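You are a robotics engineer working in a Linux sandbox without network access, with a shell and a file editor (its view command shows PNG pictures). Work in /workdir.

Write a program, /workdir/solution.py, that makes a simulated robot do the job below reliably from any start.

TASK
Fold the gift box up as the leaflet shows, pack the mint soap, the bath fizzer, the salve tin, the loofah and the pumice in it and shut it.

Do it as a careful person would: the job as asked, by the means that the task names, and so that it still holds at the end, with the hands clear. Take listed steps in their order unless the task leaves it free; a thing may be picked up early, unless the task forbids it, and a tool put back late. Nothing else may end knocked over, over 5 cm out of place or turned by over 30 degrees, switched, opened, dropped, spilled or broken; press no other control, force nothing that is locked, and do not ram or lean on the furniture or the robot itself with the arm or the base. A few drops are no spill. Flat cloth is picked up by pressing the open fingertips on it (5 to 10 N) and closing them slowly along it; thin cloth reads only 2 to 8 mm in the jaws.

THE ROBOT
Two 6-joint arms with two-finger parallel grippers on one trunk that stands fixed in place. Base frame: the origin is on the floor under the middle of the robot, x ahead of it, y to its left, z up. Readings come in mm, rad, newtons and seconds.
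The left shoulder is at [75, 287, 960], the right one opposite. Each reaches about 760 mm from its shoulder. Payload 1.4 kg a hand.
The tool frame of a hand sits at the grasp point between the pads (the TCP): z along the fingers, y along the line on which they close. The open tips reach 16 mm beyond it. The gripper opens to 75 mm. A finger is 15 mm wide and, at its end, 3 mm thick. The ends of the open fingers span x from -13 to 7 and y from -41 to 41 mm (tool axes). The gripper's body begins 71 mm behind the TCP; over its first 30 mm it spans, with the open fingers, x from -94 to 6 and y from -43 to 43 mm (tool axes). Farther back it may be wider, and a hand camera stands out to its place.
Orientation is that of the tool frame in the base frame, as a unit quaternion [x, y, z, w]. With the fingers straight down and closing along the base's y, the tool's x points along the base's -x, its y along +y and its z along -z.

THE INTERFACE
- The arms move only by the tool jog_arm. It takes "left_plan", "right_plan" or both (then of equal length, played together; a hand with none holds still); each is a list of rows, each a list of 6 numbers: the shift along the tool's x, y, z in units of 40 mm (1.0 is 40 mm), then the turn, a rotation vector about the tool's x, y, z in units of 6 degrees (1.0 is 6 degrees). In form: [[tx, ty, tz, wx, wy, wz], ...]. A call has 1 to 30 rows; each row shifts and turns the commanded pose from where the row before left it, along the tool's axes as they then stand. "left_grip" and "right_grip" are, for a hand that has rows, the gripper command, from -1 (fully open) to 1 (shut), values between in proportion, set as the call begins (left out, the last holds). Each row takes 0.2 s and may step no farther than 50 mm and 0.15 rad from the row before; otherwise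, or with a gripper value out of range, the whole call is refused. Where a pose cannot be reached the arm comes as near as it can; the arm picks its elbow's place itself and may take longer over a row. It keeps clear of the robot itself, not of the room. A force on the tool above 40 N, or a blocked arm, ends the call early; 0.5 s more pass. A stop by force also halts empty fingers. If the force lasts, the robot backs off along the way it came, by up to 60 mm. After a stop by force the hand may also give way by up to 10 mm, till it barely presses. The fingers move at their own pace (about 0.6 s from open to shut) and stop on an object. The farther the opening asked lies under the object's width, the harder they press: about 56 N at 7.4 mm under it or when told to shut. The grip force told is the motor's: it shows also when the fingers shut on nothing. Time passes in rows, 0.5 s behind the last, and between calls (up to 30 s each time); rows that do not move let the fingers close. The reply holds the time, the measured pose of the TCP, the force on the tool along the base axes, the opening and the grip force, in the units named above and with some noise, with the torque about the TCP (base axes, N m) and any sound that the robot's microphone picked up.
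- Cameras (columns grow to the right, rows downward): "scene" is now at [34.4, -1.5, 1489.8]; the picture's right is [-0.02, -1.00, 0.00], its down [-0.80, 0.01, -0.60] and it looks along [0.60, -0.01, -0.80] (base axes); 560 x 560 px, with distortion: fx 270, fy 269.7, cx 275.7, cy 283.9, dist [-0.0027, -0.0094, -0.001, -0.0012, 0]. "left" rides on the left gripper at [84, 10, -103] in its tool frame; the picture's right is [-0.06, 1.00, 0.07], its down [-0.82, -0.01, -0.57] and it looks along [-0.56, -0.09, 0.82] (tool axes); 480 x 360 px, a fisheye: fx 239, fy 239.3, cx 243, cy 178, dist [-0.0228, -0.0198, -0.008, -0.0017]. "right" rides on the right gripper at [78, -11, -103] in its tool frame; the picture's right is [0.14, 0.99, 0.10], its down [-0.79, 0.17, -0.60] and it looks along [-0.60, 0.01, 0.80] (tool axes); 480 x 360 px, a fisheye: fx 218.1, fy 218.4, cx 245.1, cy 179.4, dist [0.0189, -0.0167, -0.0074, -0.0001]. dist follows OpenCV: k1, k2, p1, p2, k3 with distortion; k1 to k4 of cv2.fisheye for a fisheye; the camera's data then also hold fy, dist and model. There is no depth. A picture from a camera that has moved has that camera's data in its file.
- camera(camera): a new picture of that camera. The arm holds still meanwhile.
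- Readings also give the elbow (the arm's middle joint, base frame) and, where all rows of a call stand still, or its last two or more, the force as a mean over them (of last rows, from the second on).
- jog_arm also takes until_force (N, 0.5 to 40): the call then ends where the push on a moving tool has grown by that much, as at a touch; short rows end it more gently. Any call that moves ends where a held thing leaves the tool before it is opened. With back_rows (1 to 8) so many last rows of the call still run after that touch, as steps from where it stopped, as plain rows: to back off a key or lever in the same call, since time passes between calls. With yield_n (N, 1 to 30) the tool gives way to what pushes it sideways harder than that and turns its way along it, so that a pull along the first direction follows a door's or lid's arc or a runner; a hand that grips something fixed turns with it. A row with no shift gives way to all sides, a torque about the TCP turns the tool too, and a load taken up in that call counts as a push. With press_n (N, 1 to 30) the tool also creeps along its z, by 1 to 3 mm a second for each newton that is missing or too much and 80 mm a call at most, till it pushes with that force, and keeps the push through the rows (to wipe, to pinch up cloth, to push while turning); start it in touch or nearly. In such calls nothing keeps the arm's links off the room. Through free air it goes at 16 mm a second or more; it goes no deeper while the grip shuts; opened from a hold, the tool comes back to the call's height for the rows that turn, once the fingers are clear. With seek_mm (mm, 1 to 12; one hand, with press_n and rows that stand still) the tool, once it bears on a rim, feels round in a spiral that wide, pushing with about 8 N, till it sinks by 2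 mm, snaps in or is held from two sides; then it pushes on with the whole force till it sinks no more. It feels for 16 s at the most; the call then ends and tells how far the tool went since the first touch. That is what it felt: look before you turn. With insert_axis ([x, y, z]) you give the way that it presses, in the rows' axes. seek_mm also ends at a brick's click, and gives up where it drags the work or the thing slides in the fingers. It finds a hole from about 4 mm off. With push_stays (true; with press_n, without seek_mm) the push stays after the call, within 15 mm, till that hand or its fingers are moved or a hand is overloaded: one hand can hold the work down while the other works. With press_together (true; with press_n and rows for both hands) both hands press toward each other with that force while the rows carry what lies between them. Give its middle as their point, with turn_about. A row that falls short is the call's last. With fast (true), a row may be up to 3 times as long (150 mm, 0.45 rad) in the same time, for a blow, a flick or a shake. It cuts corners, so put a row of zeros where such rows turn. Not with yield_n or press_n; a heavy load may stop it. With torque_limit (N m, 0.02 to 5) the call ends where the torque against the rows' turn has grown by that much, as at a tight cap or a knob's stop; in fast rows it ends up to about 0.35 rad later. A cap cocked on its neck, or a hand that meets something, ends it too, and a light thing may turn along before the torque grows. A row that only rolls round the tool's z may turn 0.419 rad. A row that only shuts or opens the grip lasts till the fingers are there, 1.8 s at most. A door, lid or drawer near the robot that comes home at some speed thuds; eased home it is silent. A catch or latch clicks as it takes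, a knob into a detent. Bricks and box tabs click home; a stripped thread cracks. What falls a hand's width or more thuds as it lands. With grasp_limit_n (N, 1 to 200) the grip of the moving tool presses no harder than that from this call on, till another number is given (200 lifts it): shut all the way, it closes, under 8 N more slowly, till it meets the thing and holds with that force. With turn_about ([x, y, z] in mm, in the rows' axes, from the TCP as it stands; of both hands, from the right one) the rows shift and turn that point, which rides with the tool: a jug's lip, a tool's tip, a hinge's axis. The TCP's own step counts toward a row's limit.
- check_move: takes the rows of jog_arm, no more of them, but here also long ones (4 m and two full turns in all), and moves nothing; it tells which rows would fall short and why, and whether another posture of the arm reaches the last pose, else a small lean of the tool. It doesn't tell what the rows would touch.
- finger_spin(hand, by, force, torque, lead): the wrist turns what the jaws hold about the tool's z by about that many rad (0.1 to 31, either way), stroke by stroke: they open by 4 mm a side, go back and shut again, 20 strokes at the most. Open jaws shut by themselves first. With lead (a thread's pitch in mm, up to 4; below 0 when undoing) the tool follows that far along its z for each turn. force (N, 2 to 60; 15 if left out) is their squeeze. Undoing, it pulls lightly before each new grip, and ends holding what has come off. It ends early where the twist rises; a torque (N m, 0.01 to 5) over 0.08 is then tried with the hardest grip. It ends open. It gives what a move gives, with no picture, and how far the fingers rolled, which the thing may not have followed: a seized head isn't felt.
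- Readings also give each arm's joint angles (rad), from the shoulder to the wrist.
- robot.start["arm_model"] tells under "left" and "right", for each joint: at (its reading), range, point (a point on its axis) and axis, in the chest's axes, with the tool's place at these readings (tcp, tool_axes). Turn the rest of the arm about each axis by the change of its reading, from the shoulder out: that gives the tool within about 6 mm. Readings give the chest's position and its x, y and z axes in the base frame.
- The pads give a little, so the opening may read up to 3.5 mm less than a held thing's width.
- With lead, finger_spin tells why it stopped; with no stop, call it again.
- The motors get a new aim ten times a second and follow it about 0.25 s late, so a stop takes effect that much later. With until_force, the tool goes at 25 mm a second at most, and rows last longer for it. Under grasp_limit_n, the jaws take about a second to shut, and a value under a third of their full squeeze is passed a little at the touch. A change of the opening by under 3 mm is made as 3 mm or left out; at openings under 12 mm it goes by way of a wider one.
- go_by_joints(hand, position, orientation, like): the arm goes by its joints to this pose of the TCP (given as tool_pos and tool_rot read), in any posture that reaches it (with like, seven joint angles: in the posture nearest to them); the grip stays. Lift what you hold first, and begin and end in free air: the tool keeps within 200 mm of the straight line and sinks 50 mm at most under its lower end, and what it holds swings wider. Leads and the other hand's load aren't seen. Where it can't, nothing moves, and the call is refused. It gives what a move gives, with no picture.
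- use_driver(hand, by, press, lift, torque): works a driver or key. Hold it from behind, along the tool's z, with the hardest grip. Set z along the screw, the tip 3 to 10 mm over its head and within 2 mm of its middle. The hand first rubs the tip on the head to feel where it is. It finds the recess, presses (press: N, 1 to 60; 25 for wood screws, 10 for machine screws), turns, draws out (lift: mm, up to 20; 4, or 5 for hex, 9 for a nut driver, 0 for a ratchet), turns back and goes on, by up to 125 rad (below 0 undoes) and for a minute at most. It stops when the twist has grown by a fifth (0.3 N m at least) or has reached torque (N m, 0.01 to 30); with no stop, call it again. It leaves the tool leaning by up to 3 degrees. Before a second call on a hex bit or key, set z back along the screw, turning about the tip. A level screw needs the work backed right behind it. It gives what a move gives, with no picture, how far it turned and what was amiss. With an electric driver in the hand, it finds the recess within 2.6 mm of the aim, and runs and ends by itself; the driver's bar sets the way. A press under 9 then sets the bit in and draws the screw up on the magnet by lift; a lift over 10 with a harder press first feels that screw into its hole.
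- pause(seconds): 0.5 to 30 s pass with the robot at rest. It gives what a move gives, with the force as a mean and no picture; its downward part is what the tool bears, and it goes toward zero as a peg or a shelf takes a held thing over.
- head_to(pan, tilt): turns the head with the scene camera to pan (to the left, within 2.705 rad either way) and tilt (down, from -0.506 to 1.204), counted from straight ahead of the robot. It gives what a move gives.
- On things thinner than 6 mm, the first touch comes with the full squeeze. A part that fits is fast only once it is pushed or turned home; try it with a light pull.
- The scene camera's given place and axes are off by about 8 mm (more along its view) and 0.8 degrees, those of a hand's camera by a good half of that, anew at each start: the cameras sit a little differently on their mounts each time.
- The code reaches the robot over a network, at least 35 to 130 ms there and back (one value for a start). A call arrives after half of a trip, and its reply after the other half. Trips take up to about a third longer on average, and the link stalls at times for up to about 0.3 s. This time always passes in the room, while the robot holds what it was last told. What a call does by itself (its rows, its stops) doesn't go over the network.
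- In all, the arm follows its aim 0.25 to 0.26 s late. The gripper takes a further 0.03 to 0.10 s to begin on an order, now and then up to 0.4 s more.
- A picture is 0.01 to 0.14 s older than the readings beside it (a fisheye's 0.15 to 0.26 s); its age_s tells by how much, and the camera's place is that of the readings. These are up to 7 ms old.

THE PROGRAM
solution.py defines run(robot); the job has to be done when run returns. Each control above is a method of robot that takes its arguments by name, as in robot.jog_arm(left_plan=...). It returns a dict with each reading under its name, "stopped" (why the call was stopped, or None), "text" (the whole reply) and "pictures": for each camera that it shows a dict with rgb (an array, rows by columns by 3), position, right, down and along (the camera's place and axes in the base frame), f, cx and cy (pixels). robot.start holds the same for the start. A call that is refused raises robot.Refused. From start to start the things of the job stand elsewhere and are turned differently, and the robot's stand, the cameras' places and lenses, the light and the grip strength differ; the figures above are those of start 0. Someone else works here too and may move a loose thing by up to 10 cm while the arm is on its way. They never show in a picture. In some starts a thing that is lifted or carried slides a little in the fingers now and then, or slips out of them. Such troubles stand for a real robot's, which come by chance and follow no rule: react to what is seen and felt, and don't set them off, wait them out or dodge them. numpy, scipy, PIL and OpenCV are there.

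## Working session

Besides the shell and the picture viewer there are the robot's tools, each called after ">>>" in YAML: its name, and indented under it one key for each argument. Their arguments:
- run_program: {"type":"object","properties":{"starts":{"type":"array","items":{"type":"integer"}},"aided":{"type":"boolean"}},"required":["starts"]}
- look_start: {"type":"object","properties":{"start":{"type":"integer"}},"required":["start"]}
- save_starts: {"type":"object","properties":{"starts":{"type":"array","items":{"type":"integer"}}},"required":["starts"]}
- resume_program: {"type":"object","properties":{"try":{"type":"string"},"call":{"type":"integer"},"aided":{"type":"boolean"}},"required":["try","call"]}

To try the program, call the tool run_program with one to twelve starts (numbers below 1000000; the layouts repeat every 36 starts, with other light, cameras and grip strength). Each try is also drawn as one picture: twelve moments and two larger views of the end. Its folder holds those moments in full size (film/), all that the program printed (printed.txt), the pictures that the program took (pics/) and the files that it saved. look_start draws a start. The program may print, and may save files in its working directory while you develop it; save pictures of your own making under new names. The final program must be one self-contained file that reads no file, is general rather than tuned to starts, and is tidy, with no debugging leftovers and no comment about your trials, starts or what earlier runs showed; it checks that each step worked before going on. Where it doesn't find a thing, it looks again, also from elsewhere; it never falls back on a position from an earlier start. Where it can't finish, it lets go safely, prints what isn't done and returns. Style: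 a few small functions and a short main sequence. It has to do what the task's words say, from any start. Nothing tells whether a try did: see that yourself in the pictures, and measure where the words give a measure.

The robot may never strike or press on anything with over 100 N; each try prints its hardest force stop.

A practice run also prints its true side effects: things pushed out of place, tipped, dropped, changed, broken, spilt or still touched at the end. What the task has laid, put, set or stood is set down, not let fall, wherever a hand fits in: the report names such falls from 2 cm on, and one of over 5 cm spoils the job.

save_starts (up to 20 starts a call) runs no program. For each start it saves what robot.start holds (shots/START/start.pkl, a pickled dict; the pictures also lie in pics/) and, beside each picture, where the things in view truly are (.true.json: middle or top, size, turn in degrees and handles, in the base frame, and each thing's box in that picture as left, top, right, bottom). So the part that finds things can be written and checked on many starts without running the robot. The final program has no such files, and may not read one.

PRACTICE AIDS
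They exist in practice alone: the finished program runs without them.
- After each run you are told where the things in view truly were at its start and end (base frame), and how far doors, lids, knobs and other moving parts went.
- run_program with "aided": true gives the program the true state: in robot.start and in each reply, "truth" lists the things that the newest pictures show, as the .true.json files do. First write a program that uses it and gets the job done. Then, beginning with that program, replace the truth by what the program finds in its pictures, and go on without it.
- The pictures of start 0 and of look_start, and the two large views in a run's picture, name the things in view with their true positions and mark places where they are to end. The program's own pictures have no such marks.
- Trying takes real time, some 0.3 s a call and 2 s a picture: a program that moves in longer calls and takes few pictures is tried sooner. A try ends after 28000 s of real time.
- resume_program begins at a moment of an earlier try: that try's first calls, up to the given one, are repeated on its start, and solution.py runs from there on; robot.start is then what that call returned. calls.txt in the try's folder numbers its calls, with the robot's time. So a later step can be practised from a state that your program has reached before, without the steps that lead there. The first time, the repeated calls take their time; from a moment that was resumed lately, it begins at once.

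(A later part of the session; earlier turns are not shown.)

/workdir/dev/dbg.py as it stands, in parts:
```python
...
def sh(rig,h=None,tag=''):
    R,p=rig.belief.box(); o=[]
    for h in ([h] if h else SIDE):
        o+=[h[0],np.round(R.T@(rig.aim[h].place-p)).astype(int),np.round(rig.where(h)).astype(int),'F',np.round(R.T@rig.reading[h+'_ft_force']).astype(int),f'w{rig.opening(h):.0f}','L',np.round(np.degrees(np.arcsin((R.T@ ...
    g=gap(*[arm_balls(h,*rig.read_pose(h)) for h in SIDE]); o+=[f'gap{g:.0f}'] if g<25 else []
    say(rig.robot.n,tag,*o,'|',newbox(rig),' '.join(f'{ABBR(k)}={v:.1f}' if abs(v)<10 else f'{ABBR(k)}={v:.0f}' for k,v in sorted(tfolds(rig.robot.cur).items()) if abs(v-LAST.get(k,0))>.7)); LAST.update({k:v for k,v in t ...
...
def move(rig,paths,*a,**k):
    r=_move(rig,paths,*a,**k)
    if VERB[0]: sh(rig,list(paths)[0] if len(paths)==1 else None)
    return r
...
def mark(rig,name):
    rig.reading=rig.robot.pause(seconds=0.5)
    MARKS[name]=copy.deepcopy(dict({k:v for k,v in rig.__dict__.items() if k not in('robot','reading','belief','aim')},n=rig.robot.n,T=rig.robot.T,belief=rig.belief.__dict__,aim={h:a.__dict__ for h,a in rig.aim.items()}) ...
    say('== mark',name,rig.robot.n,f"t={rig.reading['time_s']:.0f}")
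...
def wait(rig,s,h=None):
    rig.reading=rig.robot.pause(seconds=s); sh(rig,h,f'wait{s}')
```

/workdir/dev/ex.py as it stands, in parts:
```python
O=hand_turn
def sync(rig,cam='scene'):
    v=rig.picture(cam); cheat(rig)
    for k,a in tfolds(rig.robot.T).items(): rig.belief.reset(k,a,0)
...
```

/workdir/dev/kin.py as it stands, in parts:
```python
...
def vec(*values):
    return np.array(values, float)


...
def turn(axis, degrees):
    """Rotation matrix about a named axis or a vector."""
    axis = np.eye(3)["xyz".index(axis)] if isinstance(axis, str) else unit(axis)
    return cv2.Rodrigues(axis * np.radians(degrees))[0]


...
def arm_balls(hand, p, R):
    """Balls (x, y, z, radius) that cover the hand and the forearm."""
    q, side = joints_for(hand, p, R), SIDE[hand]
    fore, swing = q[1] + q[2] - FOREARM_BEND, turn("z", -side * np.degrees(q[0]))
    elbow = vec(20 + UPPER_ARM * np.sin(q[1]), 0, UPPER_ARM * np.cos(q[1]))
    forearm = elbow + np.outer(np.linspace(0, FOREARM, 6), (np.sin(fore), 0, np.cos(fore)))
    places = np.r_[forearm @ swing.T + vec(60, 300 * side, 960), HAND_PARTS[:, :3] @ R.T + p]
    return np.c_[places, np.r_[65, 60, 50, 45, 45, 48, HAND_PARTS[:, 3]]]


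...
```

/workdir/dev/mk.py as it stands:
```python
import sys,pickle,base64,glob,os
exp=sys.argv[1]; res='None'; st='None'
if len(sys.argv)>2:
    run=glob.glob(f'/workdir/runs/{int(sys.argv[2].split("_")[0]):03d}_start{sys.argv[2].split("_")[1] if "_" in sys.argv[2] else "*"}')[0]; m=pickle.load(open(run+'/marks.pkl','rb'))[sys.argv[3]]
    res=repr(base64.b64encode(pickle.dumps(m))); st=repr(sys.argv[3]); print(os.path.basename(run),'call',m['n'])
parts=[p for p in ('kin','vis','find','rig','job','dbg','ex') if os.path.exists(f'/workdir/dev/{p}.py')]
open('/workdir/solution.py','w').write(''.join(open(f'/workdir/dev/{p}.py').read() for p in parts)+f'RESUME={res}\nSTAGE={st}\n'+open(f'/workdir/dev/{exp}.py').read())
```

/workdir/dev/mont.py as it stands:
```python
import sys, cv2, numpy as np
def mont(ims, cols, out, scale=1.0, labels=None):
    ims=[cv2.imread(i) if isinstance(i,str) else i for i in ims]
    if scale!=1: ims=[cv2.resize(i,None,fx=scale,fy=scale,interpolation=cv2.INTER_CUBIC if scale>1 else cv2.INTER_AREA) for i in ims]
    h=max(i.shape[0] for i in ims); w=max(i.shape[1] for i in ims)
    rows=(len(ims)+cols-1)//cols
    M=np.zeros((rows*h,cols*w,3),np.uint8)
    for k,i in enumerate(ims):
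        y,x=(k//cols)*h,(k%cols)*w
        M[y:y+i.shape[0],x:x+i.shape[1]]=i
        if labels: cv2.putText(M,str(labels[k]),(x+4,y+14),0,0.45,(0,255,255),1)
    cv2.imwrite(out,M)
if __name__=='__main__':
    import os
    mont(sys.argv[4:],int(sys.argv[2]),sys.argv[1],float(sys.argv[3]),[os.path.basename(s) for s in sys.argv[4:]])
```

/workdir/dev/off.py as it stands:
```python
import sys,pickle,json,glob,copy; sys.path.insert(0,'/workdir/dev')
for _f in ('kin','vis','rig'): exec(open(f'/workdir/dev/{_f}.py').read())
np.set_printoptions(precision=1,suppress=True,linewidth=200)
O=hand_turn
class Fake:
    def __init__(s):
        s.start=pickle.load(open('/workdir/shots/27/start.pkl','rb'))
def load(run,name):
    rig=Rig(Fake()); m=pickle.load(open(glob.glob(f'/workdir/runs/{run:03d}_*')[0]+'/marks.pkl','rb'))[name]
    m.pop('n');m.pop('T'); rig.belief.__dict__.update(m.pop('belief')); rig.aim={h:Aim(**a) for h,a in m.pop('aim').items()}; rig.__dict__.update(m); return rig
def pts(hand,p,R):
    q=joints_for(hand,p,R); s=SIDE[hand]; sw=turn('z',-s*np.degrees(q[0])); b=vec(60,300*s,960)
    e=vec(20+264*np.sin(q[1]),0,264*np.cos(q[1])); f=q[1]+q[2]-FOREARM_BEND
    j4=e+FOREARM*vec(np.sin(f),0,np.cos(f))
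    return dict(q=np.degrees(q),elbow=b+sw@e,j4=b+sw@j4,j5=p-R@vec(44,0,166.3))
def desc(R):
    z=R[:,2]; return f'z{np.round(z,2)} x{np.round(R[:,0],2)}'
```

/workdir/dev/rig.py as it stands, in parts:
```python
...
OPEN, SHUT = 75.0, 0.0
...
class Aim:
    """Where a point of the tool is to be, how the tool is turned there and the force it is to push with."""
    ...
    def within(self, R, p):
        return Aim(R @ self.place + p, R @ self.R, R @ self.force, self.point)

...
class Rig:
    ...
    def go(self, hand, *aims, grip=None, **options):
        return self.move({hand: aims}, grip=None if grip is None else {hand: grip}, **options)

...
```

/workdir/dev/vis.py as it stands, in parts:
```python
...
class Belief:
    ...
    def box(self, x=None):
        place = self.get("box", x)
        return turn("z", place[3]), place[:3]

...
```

>>> resume_program:
  try: "026_start27"
  call: 169
  aided: true

```text
start 27: the program ran to its end; ended at 285 s after 25 calls; force stops 0; side effects: gb is still touched; picture: runs/028_start27/film.png
truly, at the start (base frame, mm): gift box middle [368.0, 120.0, 733.0], turned -84.0 degrees; mint soap middle [384.0, -274.0, 752.0], turned 57.0 degrees; gift box inside top [370.0, 121.0, 735.0], turned -84.0 degrees; bath fizzer middle [412.0, -210.0, 752.0], turned -143.0 degrees; salve tin middle [305.0, -267.0, 752.0], turned -82.0 degrees; loofah middle [333.0, -169.0, 753.0]; pumice middle [378.0, -97.0, 753.0], turned 0.0 degrees; gift box front wall middle [267.0, 110.0, 733.0], turned to -0.0 degrees (shut 90.0, open 0.0); gift box wall top middle [240.0, 107.0, 733.0], turned to -0.0 degrees (shut 90.0, open 0.0); gift box inner wall middle [212.0, 104.0, 733.0], turned to -0.0 degrees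 (shut 90.0, open 0.0); treats board middle [362.0, -198.0, 736.0], turned 159.0 degrees; gift box right front ear middle [279.0, -11.0, 733.0], turned to -0.0 degrees (shut 90.0, open 0.0); gift box right side middle [381.0, 0.0, 733.0], turned to 0.0 degrees (shut 90.0, open 0.0); gift box left front ear middle [253.0, 230.0, 733.0], turned to -0.0 degrees (shut 90.0, open 0.0); gift box left side middle [355.0, 241.0, 733.0], turned to 0.0 degrees (shut 90.0, open 0.0); gift box back wall middle [469.0, 131.0, 733.0], turned to -0.0 degrees (shut 90.0, open 0.0)
truly, at the end (base frame, mm): gift box middle [395.0, 162.0, 733.0], turned -86.0 degrees; mint soap middle [384.0, -274.0, 752.0], turned 57.0 degrees; gift box inside top [397.0, 163.0, 735.0], turned -86.0 degrees; bath fizzer middle [412.0, -210.0, 752.0], turned -143.0 degrees; salve tin middle [305.0, -267.0, 752.0], turned -82.0 degrees; loofah middle [333.0, -169.0, 753.0]; pumice middle [378.0, -97.0, 753.0], turned 0.0 degrees; gift box front wall middle [294.0, 155.0, 733.0], turned to 0.0 degrees (shut 90.0, open 0.0); gift box left front ear middle [317.0, 228.0, 762.0], turned to 89.4 degrees (shut 90.0, open 0.0); gift box right back ear middle [476.0, 90.0, 765.0], turned to 87.3 degrees (shut 90.0, open 0.0); gift box wall top middle [266.0, 153.0, 733.0], turned to -0.0 degrees (shut 90.0, open 0.0); gift box back wall middle [496.0, 170.0, 733.0], turned to 0.0 degrees (shut 90.0, open 0.0); gift box right side middle [403.0, 58.0, 757.0], turned to 70.8 degrees (shut 90.0, open 0.0); gift box right front ear middle [326.0, 80.0, 766.0], turned to 85.1 degrees (shut 90.0, open 0.0); gift box inner wall middle [239.0, 150.0, 733.0], turned to -0.0 degrees (shut 90.0, open 0.0); gift box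 left back ear middle [467.0, 242.0, 762.0], turned to 80.1 degrees (shut 90.0, open 0.0)
truly, parts that move: gift box front wall turns from 90 (shut) to 0 (open) degrees: -0 at the start, -0 to -0 on the way, 0 at the end; gift box wall top turns from 90 (shut) to 0 (open) degrees: -0 at the start, -0 to -0 on the way, -0 at the end; gift box inner wall turns from 90 (shut) to 0 (open) degrees: -0 at the start, -0 to -0 on the way, -0 at the end; gift box right front ear turns from 90 (shut) to 0 (open) degrees: -0 at the start, -0 to 85.1 on the way, 85.1 at the end; gift box right side turns from 90 (shut) to 0 (open) degrees: 0 at the start, 0 to 70.8 on the way, 70.8 at the end; gift box left front ear turns from 90 (shut) to 0 (open) degrees: -0 at the start, -0 to 89.4 on the way, 89.4 at the end; gift box left side turns from 90 (shut) to 0 (open) degrees: 0 at the start, 0 to 81.1 on the way, 81.1 at the end; gift box back wall turns from 90 (shut) to 0 (open) degrees: -0 at the start, -0 to -0 on the way, 0 at the end
```

```bash
cd /workdir; dev/L
```

```text
172 l [0 200 120] [1 197 120] F [-1 0 -1] w0 L [5 -20] r [35 -15 3] [34 -20 1] F [-1 -1 21] w0 L [-1 35] | [0 -4 -1] -0.6 lbe=80 lfe=89 ls=81 rbe=87 rfe=85 rs=71
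== mark hold 173 t=262
 !! 174 left hand out of reach, approached as far as the arm can row 17 (row 17: the arm would meet the robot's body; short by 22.0 mm and 0.052 rad)
174 l [-195 10 71] [-195 10 71] F [0 0 1] w0 L [5 1] | 
 !! 175 left hand out of reach, approached as far as the arm can row 1 (row 1: the arm would meet the robot's body; short by 6.0 mm and 0.017 rad)
175 l [-195 10 71] [-195 10 71] F [-1 0 1] w0 L [5 1] | 
 !! 176 left hand out of reach, approached as far as the arm can row 1 (row 1: the arm would meet the robot's body; short by 8.0 mm and 0.017 rad)
176 l [-195 10 71] [-195 10 71] F [-1 0 1] w0 L [5 1] | 
177 l [-177 12 15] [-139 -5 25] F [0 0 -1] w0 L [15 0] | 
178 l [-173 12 32] [-150 5 36] F [0 0 -2] w0 L [13 2] | 
179 l [-150 12 32] [-151 11 31] F [2 0 -3] w0 L [16 2] | 
180 l [-120 12 35] [-121 13 33] F [-1 1 2] w0 L [26 4] | 
181 l [-100 12 49] [-101 15 45] F [0 1 0] w50 L [27 5] | 
182 l [-85 12 72] [-85 14 69] F [1 -4 -2] w50 L [30 -1] | 
183 l [-60 12 72] [-62 14 69] F [-2 0 3] w50 L [34 0] | 
184 l [-42 12 56] [-44 15 53] F [-3 2 1] w50 L [35 0] | 
== mark over 185 t=276
186 l [-78 12 24] [-80 13 22] F [-1 0 1] w46 L [30 0] | 
187 l [-78 12 24] [-79 12 22] F [-1 2 0] w38 L [20 0] | 
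188 l [-78 12 24] [-80 13 22] F [-2 1 0] w32 L [10 0] gap17 | 
189 l [-78 12 24] [-79 13 22] F [-1 1 0] w20 L [3 0] gap12 | 
190 l [-78 12 24] [-78 13 22] F [-1 0 -1] w0 L [0 0] gap11 | 
191 wait1 l [-78 12 24] [-78 13 22] F [-2 1 0] w0 L [0 0] gap11 | 
193 l [-77 14 24] [-77 15 22] F [0 0 0] w0 L [0 0] gap11 | [1 -2 -1] -0.6 
== mark roll 194 t=285
```

```bash
cd /workdir; cat > dev/e7.py <<'E'
def main(rig):
    h='left'
    U=lambda u,w,l,o=0:Aim((u,12,w),O(-90,0,l),(0,0,0),(0,o/2,16))
    Lo=lambda u,w,l,o=OPEN,F=(0,0,0):Aim((u,12,w),O(-90,0,l),F,(0,-o/2,16))
    def arc(th,r,f):
        c,s=np.cos(np.radians(th)),np.sin(np.radians(th)); return Lo(-128-r*c,r*s-2,5,F=(f*c,0,0))
    rig.go(h,Lo(-186,100,0),Lo(-186,10,5),grip=OPEN); rig.go(h,Lo(-186,0,5),Lo(-186,0,5,F=(0,0,-3)),speed=40)
    rig.go(h,Lo(-178,0,5,F=(10,0,-2)),speed=40)
    for th in (20,40,60): rig.go(h,arc(th,50,9))
    rig.go(h,Lo(-140,30,5),Lo(-131,25,0))
    rig.go(h,Lo(-131,25,0,3),grip=0,grasp_limit_n=40)
    mark(rig,'pinch')
    for f in (30,60,92):
        c,s=np.cos(np.radians(f)),np.sin(np.radians(f)); rig.go(h,Lo(-78-50*c+f/9,50*s+24,-f/5,3))
    wait(rig,2,h)
    rig.go(h,Lo(-105,64,0,3)); rig.go(h,Lo(-105,65,0,3),grip=30); rig.go(h,Lo(-105,120,0,3))
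    mark(rig,'front')
    rig.go(h,U(-130,120,0),U(-125,70,5),U(-90,76,20),grip=0)
    rig.go(h,U(-75,76,30,50),grip=50)
    for u,w in ((-58,72),(-42,56)): rig.go(h,U(u,w,35,o=50))
    mark(rig,'over')
    for o,l in ((45,30),(38,20),(30,10),(20,3),(9,0)): rig.go(h,Lo(-78.5,24,l,o),grip=o if o>10 else 0)
    wait(rig,1,h); sync(rig,'right'); sh(rig,h)
    mark(rig,'roll')
E
python3 dev/mk.py e7 28_27 hold
```

```text
028_start27 call 173
```

>>> resume_program:
  try: "028_start27"
  call: 173
  aided: true

```text
start 27: the program ran to its end; ended at 298 s after 31 calls; force stops 0; side effects: gb is still touched; picture: runs/029_start27/film.png
truly, at the start (base frame, mm): gift box middle [368.0, 120.0, 733.0], turned -84.0 degrees; mint soap middle [384.0, -274.0, 752.0], turned 57.0 degrees; gift box inside top [370.0, 121.0, 735.0], turned -84.0 degrees; bath fizzer middle [412.0, -210.0, 752.0], turned -143.0 degrees; salve tin middle [305.0, -267.0, 752.0], turned -82.0 degrees; loofah middle [333.0, -169.0, 753.0]; pumice middle [378.0, -97.0, 753.0], turned 0.0 degrees; gift box front wall middle [267.0, 110.0, 733.0], turned to -0.0 degrees (shut 90.0, open 0.0); gift box wall top middle [240.0, 107.0, 733.0], turned to -0.0 degrees (shut 90.0, open 0.0); gift box inner wall middle [212.0, 104.0, 733.0], turned to -0.0 degrees (shut 90.0, open 0.0); treats board middle [362.0, -198.0, 736.0], turned 159.0 degrees; gift box right front ear middle [279.0, -11.0, 733.0], turned to -0.0 degrees (shut 90.0, open 0.0); gift box right side middle [381.0, 0.0, 733.0], turned to 0.0 degrees (shut 90.0, open 0.0); gift box left front ear middle [253.0, 230.0, 733.0], turned to -0.0 degrees (shut 90.0, open 0.0); gift box left side middle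 [355.0, 241.0, 733.0], turned to 0.0 degrees (shut 90.0, open 0.0); gift box back wall middle [469.0, 131.0, 733.0], turned to -0.0 degrees (shut 90.0, open 0.0)
truly, at the end (base frame, mm): gift box middle [404.0, 156.0, 733.0], turned -88.0 degrees; mint soap middle [384.0, -274.0, 752.0], turned 57.0 degrees; gift box inside top [406.0, 156.0, 735.0], turned -88.0 degrees; bath fizzer middle [412.0, -210.0, 752.0], turned -143.0 degrees; salve tin middle [305.0, -267.0, 752.0], turned -82.0 degrees; loofah middle [333.0, -169.0, 753.0]; pumice middle [378.0, -97.0, 753.0], turned 0.0 degrees; gift box front wall middle [303.0, 152.0, 733.0], turned to 0.1 degrees (shut 90.0, open 0.0); gift box left front ear middle [328.0, 224.0, 762.0], turned to 89.2 degrees (shut 90.0, open 0.0); gift box wall top middle [275.0, 151.0, 733.0], turned to -0.1 degrees (shut 90.0, open 0.0); gift box back wall middle [505.0, 159.0, 733.0], turned to 0.1 degrees (shut 90.0, open 0.0); gift box right back ear middle [487.0, 80.0, 764.0], turned to 74.8 degrees (shut 90.0, open 0.0); gift box inner wall middle [248.0, 150.0, 733.0], turned to 0.0 degrees (shut 90.0, open 0.0); gift box right side middle [408.0, 52.0, 757.0], turned to 73.2 degrees (shut 90.0, open 0.0); gift box right front ear middle [331.0, 77.0, 765.0], turned to 85.0 degrees (shut 90.0, open 0.0); gift box left back ear middle [480.0, 232.0, 762.0], turned to 80.1 degrees (shut 90.0, open 0.0)
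truly, parts that move: gift box front wall turns from 90 (shut) to 0 (open) degrees: -0 at the start, -0 to 11.7 on the way, 0.1 at the end; gift box wall top turns from 90 (shut) to 0 (open) degrees: -0 at the start, -0.1 to 10.7 on the way, -0.1 at the end; gift box inner wall turns from 90 (shut) to 0 (open) degrees: -0 at the start, -0 to 9.7 on the way, 0 at the end; gift box right front ear turns from 90 (shut) to 0 (open) degrees: -0 at the start, -0 to 85.1 on the way, 85 at the end; gift box right side turns from 90 (shut) to 0 (open) degrees: 0 at the start, 0 to 73.2 on the way, 73.2 at the end; gift box left front ear turns from 90 (shut) to 0 (open) degrees: -0 at the start, -0 to 89.4 on the way, 89.2 at the end; gift box left side turns from 90 (shut) to 0 (open) degrees: 0 at the start, 0 to 81.1 on the way, 81 at the end; gift box back wall turns from 90 (shut) to 0 (open) degrees: -0 at the start, -0 to 0.1 on the way, 0.1 at the end
```

```bash
cd /workdir; dev/L
```

```text
174 l [-186 12 10] [-187 9 11] F [0 0 1] w75 L [5 0] | [0 -4 -1] -0.6 lbe=80 lfe=89 rbe=87 rfe=85 rs=71
175 l [-186 12 0] [-187 10 2] F [0 1 9] w74 L [5 0] | 
176 l [-178 12 0] [-177 11 2] F [-10 -2 6] w75 L [6 0] | 
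177 l [-175 12 15] [-177 12 13] F [-8 0 -1] w75 L [5 0] | front=3.9 inner=1.9 top=2.4
178 l [-166 12 30] [-174 12 29] F [-6 -1 -4] w75 L [4 0] | [1 -4 -1] -0.6 front=8.1 inner=6.5 top=7.2
179 l [-153 12 41] [-170 12 40] F [-7 0 -1] w75 L [1 0] | front=12 inner=9.7 top=11
180 l [-131 12 25] [-173 14 28] F [-6 -1 3] w75 L [-9 0] | [2 -3 -1] -0.6 front=6.8 inner=7.7 top=8.1
181 l [-131 12 25] [-133 11 24] F [4 -2 -2] w43 L [-1 0] | [3 -3 -1] -1.6 front=0.0 inner=0.0 top=-0.1
== mark pinch 182 t=275
183 l [-118 12 49] [-118 11 49] F [-4 2 1] w0 L [-5 0] | 
184 l [-96 12 67] [-97 12 67] F [-3 1 -2] w0 L [-12 0] | 
185 l [-66 12 74] [-97 17 90] F [-12 2 4] w0 L [-22 4] | [9 -12 -1] -2.6 rbe=75 rs=73
186 wait2 l [-66 12 74] [-95 18 89] F [-8 1 3] w0 L [-22 4] | 
187 l [-105 12 64] [-106 11 62] F [2 -2 -1] w0 L [-1 0] | 
188 l [-105 12 65] [-107 12 62] F [1 0 -2] w30 L [-1 0] | 
189 l [-105 12 120] [-107 12 117] F [1 0 -1] w30 L [-1 0] | ls=81
== mark front 190 t=284
191 l [-90 12 76] [-92 11 75] F [1 -2 1] w0 L [19 0] | 
192 l [-75 12 76] [-75 10 77] F [1 1 3] w50 L [30 0] | 
193 l [-58 12 72] [-59 9 72] F [0 -1 2] w50 L [35 0] | 
194 l [-42 12 56] [-44 12 56] F [-2 -1 3] w50 L [35 0] | 
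== mark over 195 t=289
196 l [-78 12 24] [-79 10 24] F [-1 0 0] w45 L [30 0] | [9 -11 -1] -2.6 
197 l [-78 12 24] [-79 11 24] F [-3 3 1] w38 L [20 0] | 
198 l [-78 12 24] [-80 10 24] F [-3 3 2] w31 L [10 0] | 
199 l [-78 12 24] [-80 10 24] F [-3 3 2] w20 L [3 0] gap19 | 
200 l [-78 12 24] [-80 11 25] F [-3 3 1] w0 L [0 0] gap18 | 
201 wait1 l [-78 12 24] [-79 11 25] F [-1 1 0] w0 L [0 0] gap18 | 
203 l [-87 18 24] [-87 16 25] F [0 1 0] w0 L [0 0] gap18 | [2 -2 -1] -0.6 
== mark roll 204 t=298
```

```bash
cd /workdir; cat > dev/F <<'E'
#!/usr/bin/env python3
import cv2,glob,sys,os
sys.path.insert(0,'/workdir/dev')
from mont import mont
run=sorted(glob.glob('/workdir/runs/*'))[-1] if sys.argv[1]=='-' else glob.glob(f'/workdir/runs/*{sys.argv[1]}*')[-1]
f=sorted(glob.glob(run+'/film/*')); ix=[int(a) for a in sys.argv[2:]]
print([os.path.basename(x)[:-4] for x in f])
im=[cv2.imread(f[i]) for i in ix]; h,w=im[0].shape[:2]
mont([i[int(h*.17):int(h*.62),int(w*.28):int(w*.68)] for i in im],min(3,len(ix)),'/tmp/a.png',1.8,[os.path.basename(f[i]) for i in ix])
E
chmod +x dev/F; grep -E "^18[3-7]" runs/029_start27/calls.txt; dev/F - 6 7 8; python3 - <<'E'
exec(open('/workdir/dev/off.py').read())
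rig=load(29,'pinch'); F=rig.belief.box()
B=lambda h,a:arm_balls(h,a.place-a.R@a.point,a.R)
a=B('right',rig.aim['right']); b=B('left',Aim((-97,17,90),O(-90,-4,-22)).within(*F))
d=np.linalg.norm(a[:,None,:3]-b[:,:3],axis=2)-a[:,None,3]-b[:,3]; i,j=np.unravel_index(d.argmin(),d.shape); print(d.min(),i,j,a[i],b[j])
print(np.c_[(a[:,:3]-F[1])@F[0],(b[:,:3]-F[1])@F[0]])
E
```

```text
183 275.8 s jog_arm
184 276.5 s jog_arm
185 277.5 s jog_arm
186 280.0 s pause
187 281.2 s jog_arm
['00_253s', '01_253s', '02_266s', '03_266s', '04_266s', '05_281s', '06_281s', '07_297s', '08_297s', '09_297s', '10_298s', '11_298s']
33.66090695600822 5 9 [458.2  45.  960.2  48. ] [367.4 124.3 987.8  42. ]
[[-145.2 -272.6  276.8 -189.2   69.   450.6]
 [-105.4 -243.2  267.  -153.1   44.3  425.5]
 [ -65.5 -213.9  257.2 -116.9   19.7  400.4]
 [ -25.7 -184.5  247.5  -80.8   -5.   375.2]
 [  14.2 -155.2  237.7  -44.6  -29.6  350.1]
 [  54.1 -125.9  227.9   -8.5  -54.3  325. ]
 [ -40.2 -114.6   79.8  -50.    92.4  206.4]
 [   9.5 -114.9  117.3  -39.8   36.4  231.6]
 [  76.9  -82.3  124.2  -46.6  -36.5  214.8]
 [  77.4 -108.5  159.6  -30.1  -39.6  255.5]
 [  49.3  -37.3   43.5  -80.2   -1.2  131.6]
 [  96.   -30.2  120.2  -34.2  -68.1  170.7]
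 [ 118.9  -71.1   89.5  -86.1  -68.1  191.6]
 [  34.   -53.   104.2  -32.4   -0.2  175.1]
 [  56.9  -94.    73.6  -84.4   -0.2  196. ]]
```

View /tmp/a.png

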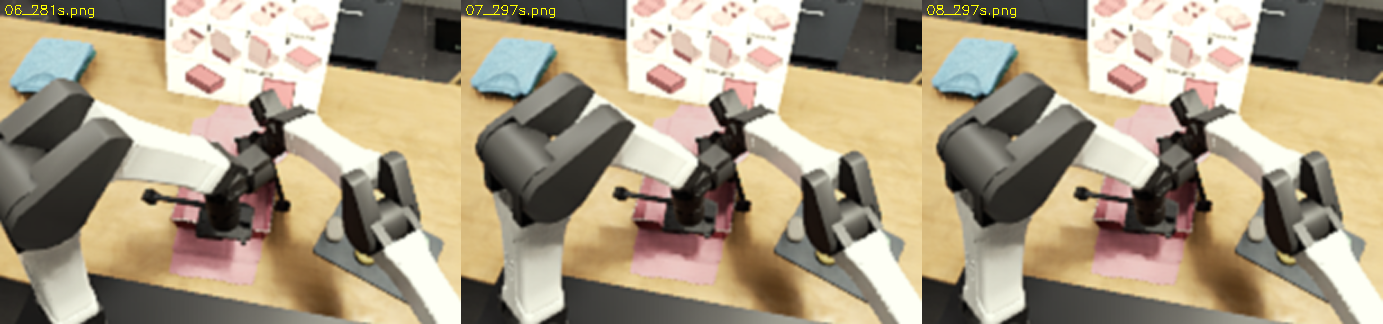

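```bash
cd /workdir; python3 - <<'E'
s=open('dev/kin.py').read()
s=s.replace("""    places = np.r_[forearm @""","""    pitch = q[1:4].sum() - np.pi / 2
    forearm = np.r_[forearm, [forearm[-1] + turn("y", np.degrees(pitch)) @ vec(68, 0, 62)]]
    places = np.r_[forearm @""").replace("45, 45, 48, HAND","45, 45, 48, 45, HAND")
open('dev/kin.py','w').write(s)
E
cat > dev/e7.py <<'E'
def main(rig):
    h='left'
    U=lambda u,w,l,o=0,F=0,D=0:Aim((u,12,w),O(-90,0,l),(F,0,-D),(0,o/2 if o else 3,16))
    Lo=lambda u,w,l,o=OPEN,F=(0,0,0):Aim((u,12,w),O(-90,0,l),F,(0,-o/2,16))
    rig.go(h,U(-184,110,-6),U(-184,10,-2),grip=0); rig.go(h,U(-184,0,-2),U(-184,0,-2,D=2),U(-178,0,0,F=10,D=1),speed=40)
    for u,w,l,f in ((-176,18,0,7),(-169,40,3,5),(-153,60,12,4),(-125,68,25,3),(-100,60,30,3)): rig.go(h,U(u,w,l,F=f),speed=80)
    mark(rig,'front')
    rig.go(h,U(-75,72,30,50,3),grip=50,grasp_limit_n=40)
    for u,w in ((-58,68),(-42,56)): rig.go(h,U(u,w,35,50,3,3))
    mark(rig,'over')
    for o,l in ((45,30),(38,20),(30,10),(20,3),(9,0)): rig.go(h,Lo(-78.5,24,l,o,(2,0,-3)),grip=o if o>10 else 0)
    wait(rig,1,h); sync(rig,'right'); sh(rig,h)
    mark(rig,'roll')
E
python3 dev/mk.py e7 28_27 hold
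```

```text
028_start27 call 173
```

>>> resume_program:
  try: "028_start27"
  call: 173
  aided: true

```text
start 27: the program ran to its end; ended at 287 s after 21 calls; force stops 0; side effects: gb is still touched; picture: runs/030_start27/film.png
truly, at the start (base frame, mm): gift box middle [368.0, 120.0, 733.0], turned -84.0 degrees; mint soap middle [384.0, -274.0, 752.0], turned 57.0 degrees; gift box inside top [370.0, 121.0, 735.0], turned -84.0 degrees; bath fizzer middle [412.0, -210.0, 752.0], turned -143.0 degrees; salve tin middle [305.0, -267.0, 752.0], turned -82.0 degrees; loofah middle [333.0, -169.0, 753.0]; pumice middle [378.0, -97.0, 753.0], turned 0.0 degrees; gift box front wall middle [267.0, 110.0, 733.0], turned to -0.0 degrees (shut 90.0, open 0.0); gift box wall top middle [240.0, 107.0, 733.0], turned to -0.0 degrees (shut 90.0, open 0.0); gift box inner wall middle [212.0, 104.0, 733.0], turned to -0.0 degrees (shut 90.0, open 0.0); treats board middle [362.0, -198.0, 736.0], turned 159.0 degrees; gift box right front ear middle [279.0, -11.0, 733.0], turned to -0.0 degrees (shut 90.0, open 0.0); gift box right side middle [381.0, 0.0, 733.0], turned to 0.0 degrees (shut 90.0, open 0.0); gift box left front ear middle [253.0, 230.0, 733.0], turned to -0.0 degrees (shut 90.0, open 0.0); gift box left side middle [355.0, 241.0, 733.0], turned to 0.0 degrees (shut 90.0, open 0.0); gift box back wall middle [469.0, 131.0, 733.0], turned to -0.0 degrees (shut 90.0, open 0.0)
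truly, at the end (base frame, mm): gift box middle [397.0, 162.0, 733.0], turned -86.0 degrees; mint soap middle [384.0, -274.0, 752.0], turned 57.0 degrees; gift box inside top [399.0, 162.0, 735.0], turned -86.0 degrees; bath fizzer middle [412.0, -210.0, 752.0], turned -143.0 degrees; salve tin middle [305.0, -267.0, 752.0], turned -82.0 degrees; loofah middle [333.0, -169.0, 753.0]; pumice middle [378.0, -97.0, 753.0], turned 0.0 degrees; gift box front wall middle [296.0, 155.0, 733.0], turned to 0.0 degrees (shut 90.0, open 0.0); gift box left front ear middle [318.0, 228.0, 762.0], turned to 89.4 degrees (shut 90.0, open 0.0); gift box right back ear middle [477.0, 89.0, 765.0], turned to 87.3 degrees (shut 90.0, open 0.0); gift box back wall middle [498.0, 170.0, 733.0], turned to 0.0 degrees (shut 90.0, open 0.0); gift box wall top middle [268.0, 153.0, 733.0], turned to 0.1 degrees (shut 90.0, open 0.0); gift box right front ear middle [327.0, 80.0, 766.0], turned to 85.1 degrees (shut 90.0, open 0.0); gift box right side middle [404.0, 58.0, 757.0], turned to 70.8 degrees (shut 90.0, open 0.0); gift box inner wall middle [241.0, 151.0, 734.0], turned to 0.3 degrees (shut 90.0, open 0.0); gift box left back ear middle [469.0, 241.0, 762.0], turned to 80.1 degrees (shut 90.0, open 0.0)
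truly, parts that move: gift box front wall turns from 90 (shut) to 0 (open) degrees: -0 at the start, -0 to 5 on the way, 0 at the end; gift box wall top turns from 90 (shut) to 0 (open) degrees: -0 at the start, -0 to 3 on the way, 0.1 at the end; gift box inner wall turns from 90 (shut) to 0 (open) degrees: -0 at the start, -0 to 2.6 on the way, 0.3 at the end; gift box right front ear turns from 90 (shut) to 0 (open) degrees: -0 at the start, -0 to 85.1 on the way, 85.1 at the end; gift box right side turns from 90 (shut) to 0 (open) degrees: 0 at the start, 0 to 70.8 on the way, 70.8 at the end; gift box left front ear turns from 90 (shut) to 0 (open) degrees: -0 at the start, -0 to 89.4 on the way, 89.4 at the end; gift box left side turns from 90 (shut) to 0 (open) degrees: 0 at the start, 0 to 81.1 on the way, 81.1 at the end; gift box back wall turns from 90 (shut) to 0 (open) degrees: -0 at the start, -0 to -0 on the way, 0 at the end
```

```bash
cd /workdir; dev/L
```

```text
174 l [-184 12 10] [-184 9 11] F [-1 0 1] w0 L [-2 0] | [0 -4 -1] -0.6 lbe=80 lfe=89 rbe=87 rfe=85 rs=71
175 l [-178 12 0] [-176 10 2] F [-8 0 4] w0 L [1 0] | [2 -4 -1] -0.6 
176 l [-176 12 18] [-175 10 16] F [-7 1 -1] w0 L [0 0] | front=5.0 inner=2.6 top=3.0
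177 l [-169 12 40] [-153 6 42] F [-1 0 -2] w0 L [7 -1] | front=0.0 inner=0.3 top=0.1
178 l [-153 12 60] [-134 3 65] F [2 -2 -3] w0 L [17 -1] | 
179 l [-125 12 68] [-114 6 74] F [1 0 -2] w0 L [28 0] | 
180 l [-100 12 60] [-90 5 67] F [-1 -2 1] w0 L [33 -1] | 
== mark front 181 t=275
182 l [-75 12 72] [-65 6 79] F [-1 0 0] w50 L [33 -1] | 
183 l [-58 12 68] [-58 8 67] F [0 0 2] w50 L [34 -1] | 
184 l [-42 12 56] [-42 11 54] F [-2 1 2] w50 L [35 0] | 
== mark over 185 t=279
186 l [-78 12 24] [-77 9 23] F [0 1 0] w46 L [31 -1] | 
187 l [-78 12 24] [-74 7 24] F [-3 1 2] w38 L [21 -1] | 
188 l [-78 12 24] [-71 6 23] F [-2 0 -1] w32 L [12 -1] gap10 | 
189 l [-78 12 24] [-68 6 22] F [0 -1 0] w20 L [6 -1] gap-0 | 
190 l [-78 12 24] [-67 6 22] F [1 -2 -1] w0 L [3 -1] gap-2 | 
191 wait1 l [-78 12 24] [-67 5 22] F [-1 -1 1] w0 L [3 -1] gap-2 | 
193 l [-79 14 24] [-68 7 22] F [0 0 1] w0 L [3 -1] gap-2 | [1 -2 -1] -0.6 
== mark roll 194 t=287
```

```bash
cd /workdir; cat > dev/e7.py <<'E'
def main(rig):
    h='left'
    U=lambda u,w,l,o=0,F=0,D=0:Aim((u,12,w),O(-90,0,l),(F,0,-D),(0,o/2 if o else 3,16))
    Lo=lambda u,w,l,o=OPEN,F=0,D=0:Aim((u,12,w),O(-90,0,l),(F,0,-D),(0,-o/2,16))
    rig.go(h,Lo(-186,100,0),Lo(-186,10,8),grip=OPEN); rig.go(h,Lo(-186,0,8),Lo(-186,0,8,D=2),Lo(-178,0,8,F=9,D=1),speed=40)
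    for u,w,l,f in ((-176,18,10,8),(-169,40,15,6),(-153,58,22,4),(-125,58,25,2),(-100,42,25,2)): rig.go(h,Lo(u,w,l,F=f),speed=80)
    rig.go(h,Lo(-78,36,20,40,F=7),grip=40); wait(rig,3,h)
    rig.go(h,Lo(-110,40,25),Lo(-150,60,20),Lo(-170,115,5),grip=OPEN)
    mark(rig,'front')
    rig.go(h,U(-150,115,0),U(-150,62,10),U(-100,60,30,F=2),grip=0)
    rig.go(h,U(-75,70,30,50,3),grip=50,grasp_limit_n=40)
    for u,w in ((-58,66),(-42,56)): rig.go(h,U(u,w,35,50,3,3))
    mark(rig,'over')
    for o,l in ((45,30),(38,20),(30,10),(20,5),(9,3)): rig.go(h,Lo(-78.5,24,l,o,1,3),grip=o if o>10 else 0)
    wait(rig,1,h); sync(rig,'right'); sh(rig,h)
    mark(rig,'roll')
E
python3 dev/mk.py e7 28_27 hold
```

```text
028_start27 call 173
```

>>> resume_program:
  try: "028_start27"
  call: 173
  aided: true

```text
start 27: the program ran to its end; ended at 297 s after 25 calls; force stops 0; side effects: gb is still touched; picture: runs/031_start27/film.png
truly, at the start (base frame, mm): gift box middle [368.0, 120.0, 733.0], turned -84.0 degrees; mint soap middle [384.0, -274.0, 752.0], turned 57.0 degrees; gift box inside top [370.0, 121.0, 735.0], turned -84.0 degrees; bath fizzer middle [412.0, -210.0, 752.0], turned -143.0 degrees; salve tin middle [305.0, -267.0, 752.0], turned -82.0 degrees; loofah middle [333.0, -169.0, 753.0]; pumice middle [378.0, -97.0, 753.0], turned 0.0 degrees; gift box front wall middle [267.0, 110.0, 733.0], turned to -0.0 degrees (shut 90.0, open 0.0); gift box wall top middle [240.0, 107.0, 733.0], turned to -0.0 degrees (shut 90.0, open 0.0); gift box inner wall middle [212.0, 104.0, 733.0], turned to -0.0 degrees (shut 90.0, open 0.0); treats board middle [362.0, -198.0, 736.0], turned 159.0 degrees; gift box right front ear middle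 [279.0, -11.0, 733.0], turned to -0.0 degrees (shut 90.0, open 0.0); gift box right side middle [381.0, 0.0, 733.0], turned to 0.0 degrees (shut 90.0, open 0.0); gift box left front ear middle [253.0, 230.0, 733.0], turned to -0.0 degrees (shut 90.0, open 0.0); gift box left side middle [355.0, 241.0, 733.0], turned to 0.0 degrees (shut 90.0, open 0.0); gift box back wall middle [469.0, 131.0, 733.0], turned to -0.0 degrees (shut 90.0, open 0.0)
truly, at the end (base frame, mm): gift box middle [396.0, 162.0, 733.0], turned -86.0 degrees; mint soap middle [384.0, -274.0, 752.0], turned 57.0 degrees; gift box inside top [397.0, 163.0, 735.0], turned -86.0 degrees; bath fizzer middle [412.0, -210.0, 752.0], turned -143.0 degrees; salve tin middle [305.0, -267.0, 752.0], turned -82.0 degrees; loofah middle [333.0, -169.0, 753.0]; pumice middle [378.0, -97.0, 753.0], turned 0.0 degrees; gift box front wall middle [295.0, 155.0, 733.0], turned to 0.2 degrees (shut 90.0, open 0.0); gift box left front ear middle [317.0, 228.0, 762.0], turned to 89.4 degrees (shut 90.0, open 0.0); gift box right back ear middle [476.0, 90.0, 765.0], turned to 87.3 degrees (shut 90.0, open 0.0); gift box wall top middle [267.0, 153.0, 734.0], turned to -0.3 degrees (shut 90.0, open 0.0); gift box back wall middle [497.0, 170.0, 733.0], turned to 0.0 degrees (shut 90.0, open 0.0); gift box right front ear middle [326.0, 80.0, 766.0], turned to 85.1 degrees (shut 90.0, open 0.0); gift box right side middle [403.0, 58.0, 757.0], turned to 70.8 degrees (shut 90.0, open 0.0); gift box inner wall middle [239.0, 151.0, 733.0], turned to -0.1 degrees (shut 90.0, open 0.0); gift box left back ear middle [468.0, 242.0, 762.0], turned to 80.1 degrees (shut 90.0, open 0.0)
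truly, parts that move: gift box front wall turns from 90 (shut) to 0 (open) degrees: -0 at the start, -0 to 11.7 on the way, 0.2 at the end; gift box wall top turns from 90 (shut) to 0 (open) degrees: -0 at the start, -0.3 to 9.5 on the way, -0.3 at the end; gift box inner wall turns from 90 (shut) to 0 (open) degrees: -0 at the start, -0.1 to 8.5 on the way, -0.1 at the end; gift box right front ear turns from 90 (shut) to 0 (open) degrees: -0 at the start, -0 to 85.1 on the way, 85.1 at the end; gift box right side turns from 90 (shut) to 0 (open) degrees: 0 at the start, 0 to 70.8 on the way, 70.8 at the end; gift box left front ear turns from 90 (shut) to 0 (open) degrees: -0 at the start, -0 to 89.4 on the way, 89.4 at the end; gift box left side turns from 90 (shut) to 0 (open) degrees: 0 at the start, 0 to 81.1 on the way, 81.1 at the end; gift box back wall turns from 90 (shut) to 0 (open) degrees: -0 at the start, -0 to -0 on the way, 0 at the end
```

```bash
cd /workdir; dev/L
```

```text
174 l [-186 12 10] [-187 9 10] F [0 0 2] w75 L [8 0] | [0 -4 -1] -0.6 lbe=80 lfe=89 rbe=87 rfe=85 rs=71
175 l [-178 12 0] [-177 11 3] F [-10 1 4] w75 L [9 0] | 
176 l [-176 12 18] [-177 11 16] F [-10 2 0] w75 L [10 0] | front=4.6 inner=2.9 top=3.4
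177 l [-169 12 40] [-171 11 38] F [-4 -1 0] w75 L [14 0] | front=12 inner=8.5 top=9.5
178 l [-153 12 58] [-137 7 63] F [1 -2 -1] w75 L [25 0] | [1 -4 -1] -0.6 front=0.3 inner=-0.1 top=-0.3
179 l [-125 12 58] [-117 8 62] F [-1 0 0] w75 L [27 -1] | 
180 l [-100 12 42] [-91 8 46] F [-2 0 0] w75 L [27 -1] | 
181 l [-78 12 36] [-37 -4 54] F [-3 2 2] w55 L [30 -2] gap20 | ls=81
182 wait3 l [-78 12 36] [-36 -5 55] F [-1 0 0] w41 L [30 -2] gap19 | 
183 l [-170 12 115] [-171 12 113] F [0 0 -4] w75 L [5 0] | 
== mark front 184 t=281
185 l [-100 12 60] [-93 7 65] F [2 -1 -1] w25 L [32 -1] | 
186 l [-75 12 70] [-66 7 77] F [-1 0 0] w50 L [33 -1] | 
187 l [-58 12 66] [-57 8 65] F [-1 -1 2] w50 L [35 -1] | 
188 l [-42 12 56] [-43 10 53] F [-1 1 1] w50 L [35 0] | 
== mark over 189 t=287
190 l [-78 12 24] [-82 10 20] F [-1 1 1] w45 L [29 0] | 
191 l [-78 12 24] [-80 10 21] F [-1 1 2] w38 L [20 0] gap24 | 
192 l [-78 12 24] [-77 9 22] F [-1 1 0] w30 L [11 -1] gap13 | 
193 l [-78 12 24] [-76 9 21] F [-2 0 1] w20 L [6 -1] gap5 | 
194 l [-78 12 24] [-75 9 21] F [0 -1 0] w0 L [4 -1] gap5 | 
195 wait1 l [-78 12 24] [-75 9 21] F [-1 1 0] w0 L [4 -1] gap5 | 
197 l [-78 14 24] [-75 11 21] F [-1 1 0] w0 L [4 -1] gap5 | [1 -2 -1] -0.6 
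== mark roll 198 t=297
```

```bash
cd /workdir; cat > dev/e7.py <<'E'
def main(rig):
    h='left'
    U=lambda u,w,l,o=0,F=0,D=0:Aim((u,12,w),O(-90,0,l),(F,0,-D),(0,o/2 if o else 3,16))
    Lo=lambda u,w,l,o=OPEN,F=0,D=0:Aim((u,12,w),O(-90,0,l),(F,0,-D),(0,-o/2,16))
    rig.go(h,Lo(-186,100,0),Lo(-186,10,5),grip=OPEN); rig.go(h,Lo(-186,0,5),Lo(-186,0,5,D=2),Lo(-178,0,5,F=10,D=1),speed=40)
    for u,w,a in ((-176,18,5),(-170,38,22),(-160,48,38),(-148,55,55)): rig.go(h,Lo(u,w,5,F=10*np.cos(a/57),D=10*np.sin(a/57)),speed=80)
    rig.go(h,Lo(-165,58,5),Lo(-195,45,10),Lo(-190,2,15))
    for u,w,l,f in ((-175,2,15,2),(-168,18,20,4),(-150,35,20,3),(-122,42,10,2)): rig.go(h,Lo(u,w,l,F=f),speed=80)
    rig.go(h,Lo(-122,42,5,3),grip=0,grasp_limit_n=20)
    mark(rig,'pinch')
    for u,w,f in ((-105,62,2),(-79,78,4)): rig.go(h,Lo(u,w,3,3,f,-3))
    wait(rig,3,h)
    rig.go(h,Lo(-105,70,5,3),grip=30); rig.go(h,Lo(-110,115,5,3))
    mark(rig,'front')
    rig.go(h,U(-145,115,0),U(-145,62,10),U(-100,62,30,F=2),grip=0,grasp_limit_n=200)
    rig.go(h,U(-75,70,30,50,3),grip=50,grasp_limit_n=40)
    for u,w in ((-58,66),(-42,56)): rig.go(h,U(u,w,35,50,3,3))
    mark(rig,'over')
    for o,l in ((45,30),(38,20),(30,10),(20,5),(9,3)): rig.go(h,Lo(-78.5,24,l,o,1,3),grip=o if o>10 else 0)
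    wait(rig,1,h); sync(rig,'right'); sh(rig,h)
    mark(rig,'roll')
E
python3 dev/mk.py e7 28_27 hold
```

```text
028_start27 call 173
```

>>> resume_program:
  try: "028_start27"
  call: 173
  aided: true

```text
start 27: the program ran to its end; ended at 303 s after 33 calls; force stops 0; side effects: gb is still touched; picture: runs/032_start27/film.png
truly, at the start (base frame, mm): gift box middle [368.0, 120.0, 733.0], turned -84.0 degrees; mint soap middle [384.0, -274.0, 752.0], turned 57.0 degrees; gift box inside top [370.0, 121.0, 735.0], turned -84.0 degrees; bath fizzer middle [412.0, -210.0, 752.0], turned -143.0 degrees; salve tin middle [305.0, -267.0, 752.0], turned -82.0 degrees; loofah middle [333.0, -169.0, 753.0]; pumice middle [378.0, -97.0, 753.0], turned 0.0 degrees; gift box front wall middle [267.0, 110.0, 733.0], turned to -0.0 degrees (shut 90.0, open 0.0); gift box wall top middle [240.0, 107.0, 733.0], turned to -0.0 degrees (shut 90.0, open 0.0); gift box inner wall middle [212.0, 104.0, 733.0], turned to -0.0 degrees (shut 90.0, open 0.0); treats board middle [362.0, -198.0, 736.0], turned 159.0 degrees; gift box right front ear middle [279.0, -11.0, 733.0], turned to -0.0 degrees (shut 90.0, open 0.0); gift box right side middle [381.0, 0.0, 733.0], turned to 0.0 degrees (shut 90.0, open 0.0); gift box left front ear middle [253.0, 230.0, 733.0], turned to -0.0 degrees (shut 90.0, open 0.0); gift box left side middle [355.0, 241.0, 733.0], turned to 0.0 degrees (shut 90.0, open 0.0); gift box back wall middle [469.0, 131.0, 733.0], turned to -0.0 degrees (shut 90.0, open 0.0)
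truly, at the end (base frame, mm): gift box middle [397.0, 162.0, 733.0], turned -86.0 degrees; mint soap middle [384.0, -274.0, 752.0], turned 57.0 degrees; gift box inside top [399.0, 162.0, 735.0], turned -86.0 degrees; bath fizzer middle [412.0, -210.0, 752.0], turned -143.0 degrees; salve tin middle [305.0, -267.0, 752.0], turned -82.0 degrees; loofah middle [333.0, -169.0, 753.0]; pumice middle [378.0, -97.0, 753.0], turned 0.0 degrees; gift box front wall middle [296.0, 155.0, 733.0], turned to 0.0 degrees (shut 90.0, open 0.0); gift box left front ear middle [319.0, 228.0, 762.0], turned to 89.3 degrees (shut 90.0, open 0.0); gift box wall top middle [269.0, 153.0, 733.0], turned to -0.0 degrees (shut 90.0, open 0.0); gift box right back ear middle [477.0, 89.0, 765.0], turned to 87.3 degrees (shut 90.0, open 0.0); gift box back wall middle [498.0, 169.0, 733.0], turned to 0.0 degrees (shut 90.0, open 0.0); gift box right front ear middle [327.0, 80.0, 766.0], turned to 85.1 degrees (shut 90.0, open 0.0); gift box right side middle [405.0, 58.0, 757.0], turned to 70.8 degrees (shut 90.0, open 0.0); gift box inner wall middle [241.0, 151.0, 733.0], turned to 0.0 degrees (shut 90.0, open 0.0); gift box left back ear middle [470.0, 241.0, 762.0], turned to 80.1 degrees (shut 90.0, open 0.0)
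truly, parts that move: gift box front wall turns from 90 (shut) to 0 (open) degrees: -0 at the start, -0 to 11.5 on the way, 0 at the end; gift box wall top turns from 90 (shut) to 0 (open) degrees: -0 at the start, -0.4 to 12 on the way, -0 at the end; gift box inner wall turns from 90 (shut) to 0 (open) degrees: -0 at the start, -0.4 to 11 on the way, 0 at the end; gift box right front ear turns from 90 (shut) to 0 (open) degrees: -0 at the start, -0 to 85.1 on the way, 85.1 at the end; gift box right side turns from 90 (shut) to 0 (open) degrees: 0 at the start, 0 to 70.8 on the way, 70.8 at the end; gift box left front ear turns from 90 (shut) to 0 (open) degrees: -0 at the start, -0 to 89.4 on the way, 89.3 at the end; gift box left side turns from 90 (shut) to 0 (open) degrees: 0 at the start, 0 to 81.1 on the way, 81.1 at the end; gift box back wall turns from 90 (shut) to 0 (open) degrees: -0 at the start, -0 to -0 on the way, 0 at the end
```

```bash
cd /workdir; dev/L
```

```text
174 l [-186 12 10] [-187 9 11] F [0 0 1] w75 L [5 0] | [0 -4 -1] -0.6 lbe=80 lfe=89 rbe=87 rfe=85 rs=71
175 l [-178 12 0] [-176 12 2] F [-10 2 2] w75 L [6 0] | [2 -4 -1] -0.6 
176 l [-176 12 18] [-175 12 15] F [-9 1 -1] w75 L [6 0] | front=4.3 inner=2.6 top=3.1
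177 l [-170 12 38] [-169 12 34] F [-8 0 -1] w75 L [5 0] | front=9.1 inner=8.6 top=9.4
178 l [-160 12 48] [-166 13 41] F [-11 2 0] w75 L [4 0] | front=12 inner=11 top=12
179 l [-148 12 55] [-136 3 48] F [-1 -1 -1] w75 L [8 -2] gap24 | front=1.1 inner=-0.4 top=-0.4
 !! 180 left hand out of reach, approached as far as the arm can row 5 (row 5: the arm would meet the robot's body; short by 13.0 mm and 0.017 rad)
180 l [-159 11 61] [-159 11 61] F [-1 1 0] w75 L [10 0] | 
181 l [-175 12 2] [-165 6 5] F [-3 -1 5] w75 L [17 -1] | front=-0.0
182 l [-168 12 18] [-147 4 22] F [1 0 -1] w75 L [24 -1] | 
183 l [-150 12 35] [-134 7 37] F [0 -1 -2] w75 L [24 0] | 
184 l [-122 12 42] [-108 8 43] F [-2 1 0] w75 L [13 -1] gap23 | 
185 l [-122 12 42] [-122 13 40] F [2 -2 -1] w51 L [5 0] | 
== mark pinch 186 t=281
187 l [-105 12 62] [-89 8 65] F [3 -2 -3] w21 L [7 0] gap18 | 
188 l [-79 12 78] [-48 3 88] F [1 -2 0] w0 L [10 -2] gap9 | ls=81
189 wait3 l [-79 12 78] [-48 3 88] F [-1 0 0] w0 L [10 -2] gap9 | 
190 l [-105 12 70] [-104 14 68] F [2 -2 0] w30 L [5 0] | 
191 l [-110 12 115] [-111 14 112] F [0 -1 -2] w30 L [5 0] | 
== mark front 192 t=289
193 l [-100 12 62] [-92 9 66] F [1 0 3] w0 L [32 0] | 
194 l [-75 12 70] [-66 10 77] F [0 0 0] w50 L [33 0] | 
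195 l [-58 12 66] [-57 10 64] F [-1 1 2] w50 L [35 0] | 
196 l [-42 12 56] [-41 13 54] F [-3 2 1] w50 L [35 0] | 
== mark over 197 t=295
198 l [-78 12 24] [-81 12 20] F [-1 0 0] w45 L [29 0] | 
199 l [-78 12 24] [-79 11 21] F [-1 0 0] w38 L [20 0] | 
200 l [-78 12 24] [-76 11 21] F [-1 1 0] w31 L [11 0] gap14 | 
201 l [-78 12 24] [-75 11 21] F [-2 2 1] w20 L [6 -1] gap7 | 
202 l [-78 12 24] [-74 10 21] F [0 1 0] w0 L [4 0] gap5 | 
203 wait1 l [-78 12 24] [-74 10 21] F [-1 1 1] w0 L [4 0] gap5 | 
205 l [-79 14 24] [-75 12 21] F [-2 1 0] w0 L [4 0] gap5 | [1 -2 -1] -0.6 
== mark roll 206 t=303
```

```bash
cd /workdir; python3 - <<'E'
s=open('dev/e7.py').read()
a=s.index("    rig.go(h,Lo(-186,100,0)"); b=s.index("    mark(rig,'pinch')")
s=s[:a]+'''    H=lambda f:Aim((35,-15,3),O(30,15,33),(f,0,-22))
    rig.go(h,Lo(-186,100,0),Lo(-186,10,5),grip=OPEN); rig.go(h,Lo(-186,0,5),Lo(-186,0,5,D=2),Lo(-178,0,5,F=5,D=1),speed=40)
    rig.move({h:[Lo(-178,0,5,F=16)],'right':[H(-7)]},speed=80)
    for u,w,a,f in ((-176,16,5,16),(-169,32,20,16),(-158,43,38,14),(-146,50,50,10)): rig.move({h:[Lo(u,w,5,F=f*np.cos(a/57),D=f*np.sin(a/57))],'right':[H(-.4*f*np.cos(a/57))]},speed=80)
    rig.move({h:[Lo(-160,50,5),Lo(-180,42,5),Lo(-184,15,8)],'right':[H(0)]*3})
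    for u,w,l,f in ((-168,18,15,0),(-150,30,15,2),(-122,38,10,4)): rig.go(h,Lo(u,w,l,F=f),speed=80)
    for o in (50,25,3): rig.go(h,Lo(-122,38,5,o,3),grip=o if o>3 else 0,grasp_limit_n=200 if o>3 else 25)
'''+s[b:]
open('dev/e7.py','w').write(s)
E
python3 dev/mk.py e7 28_27 hold
```

```text
028_start27 call 173
```

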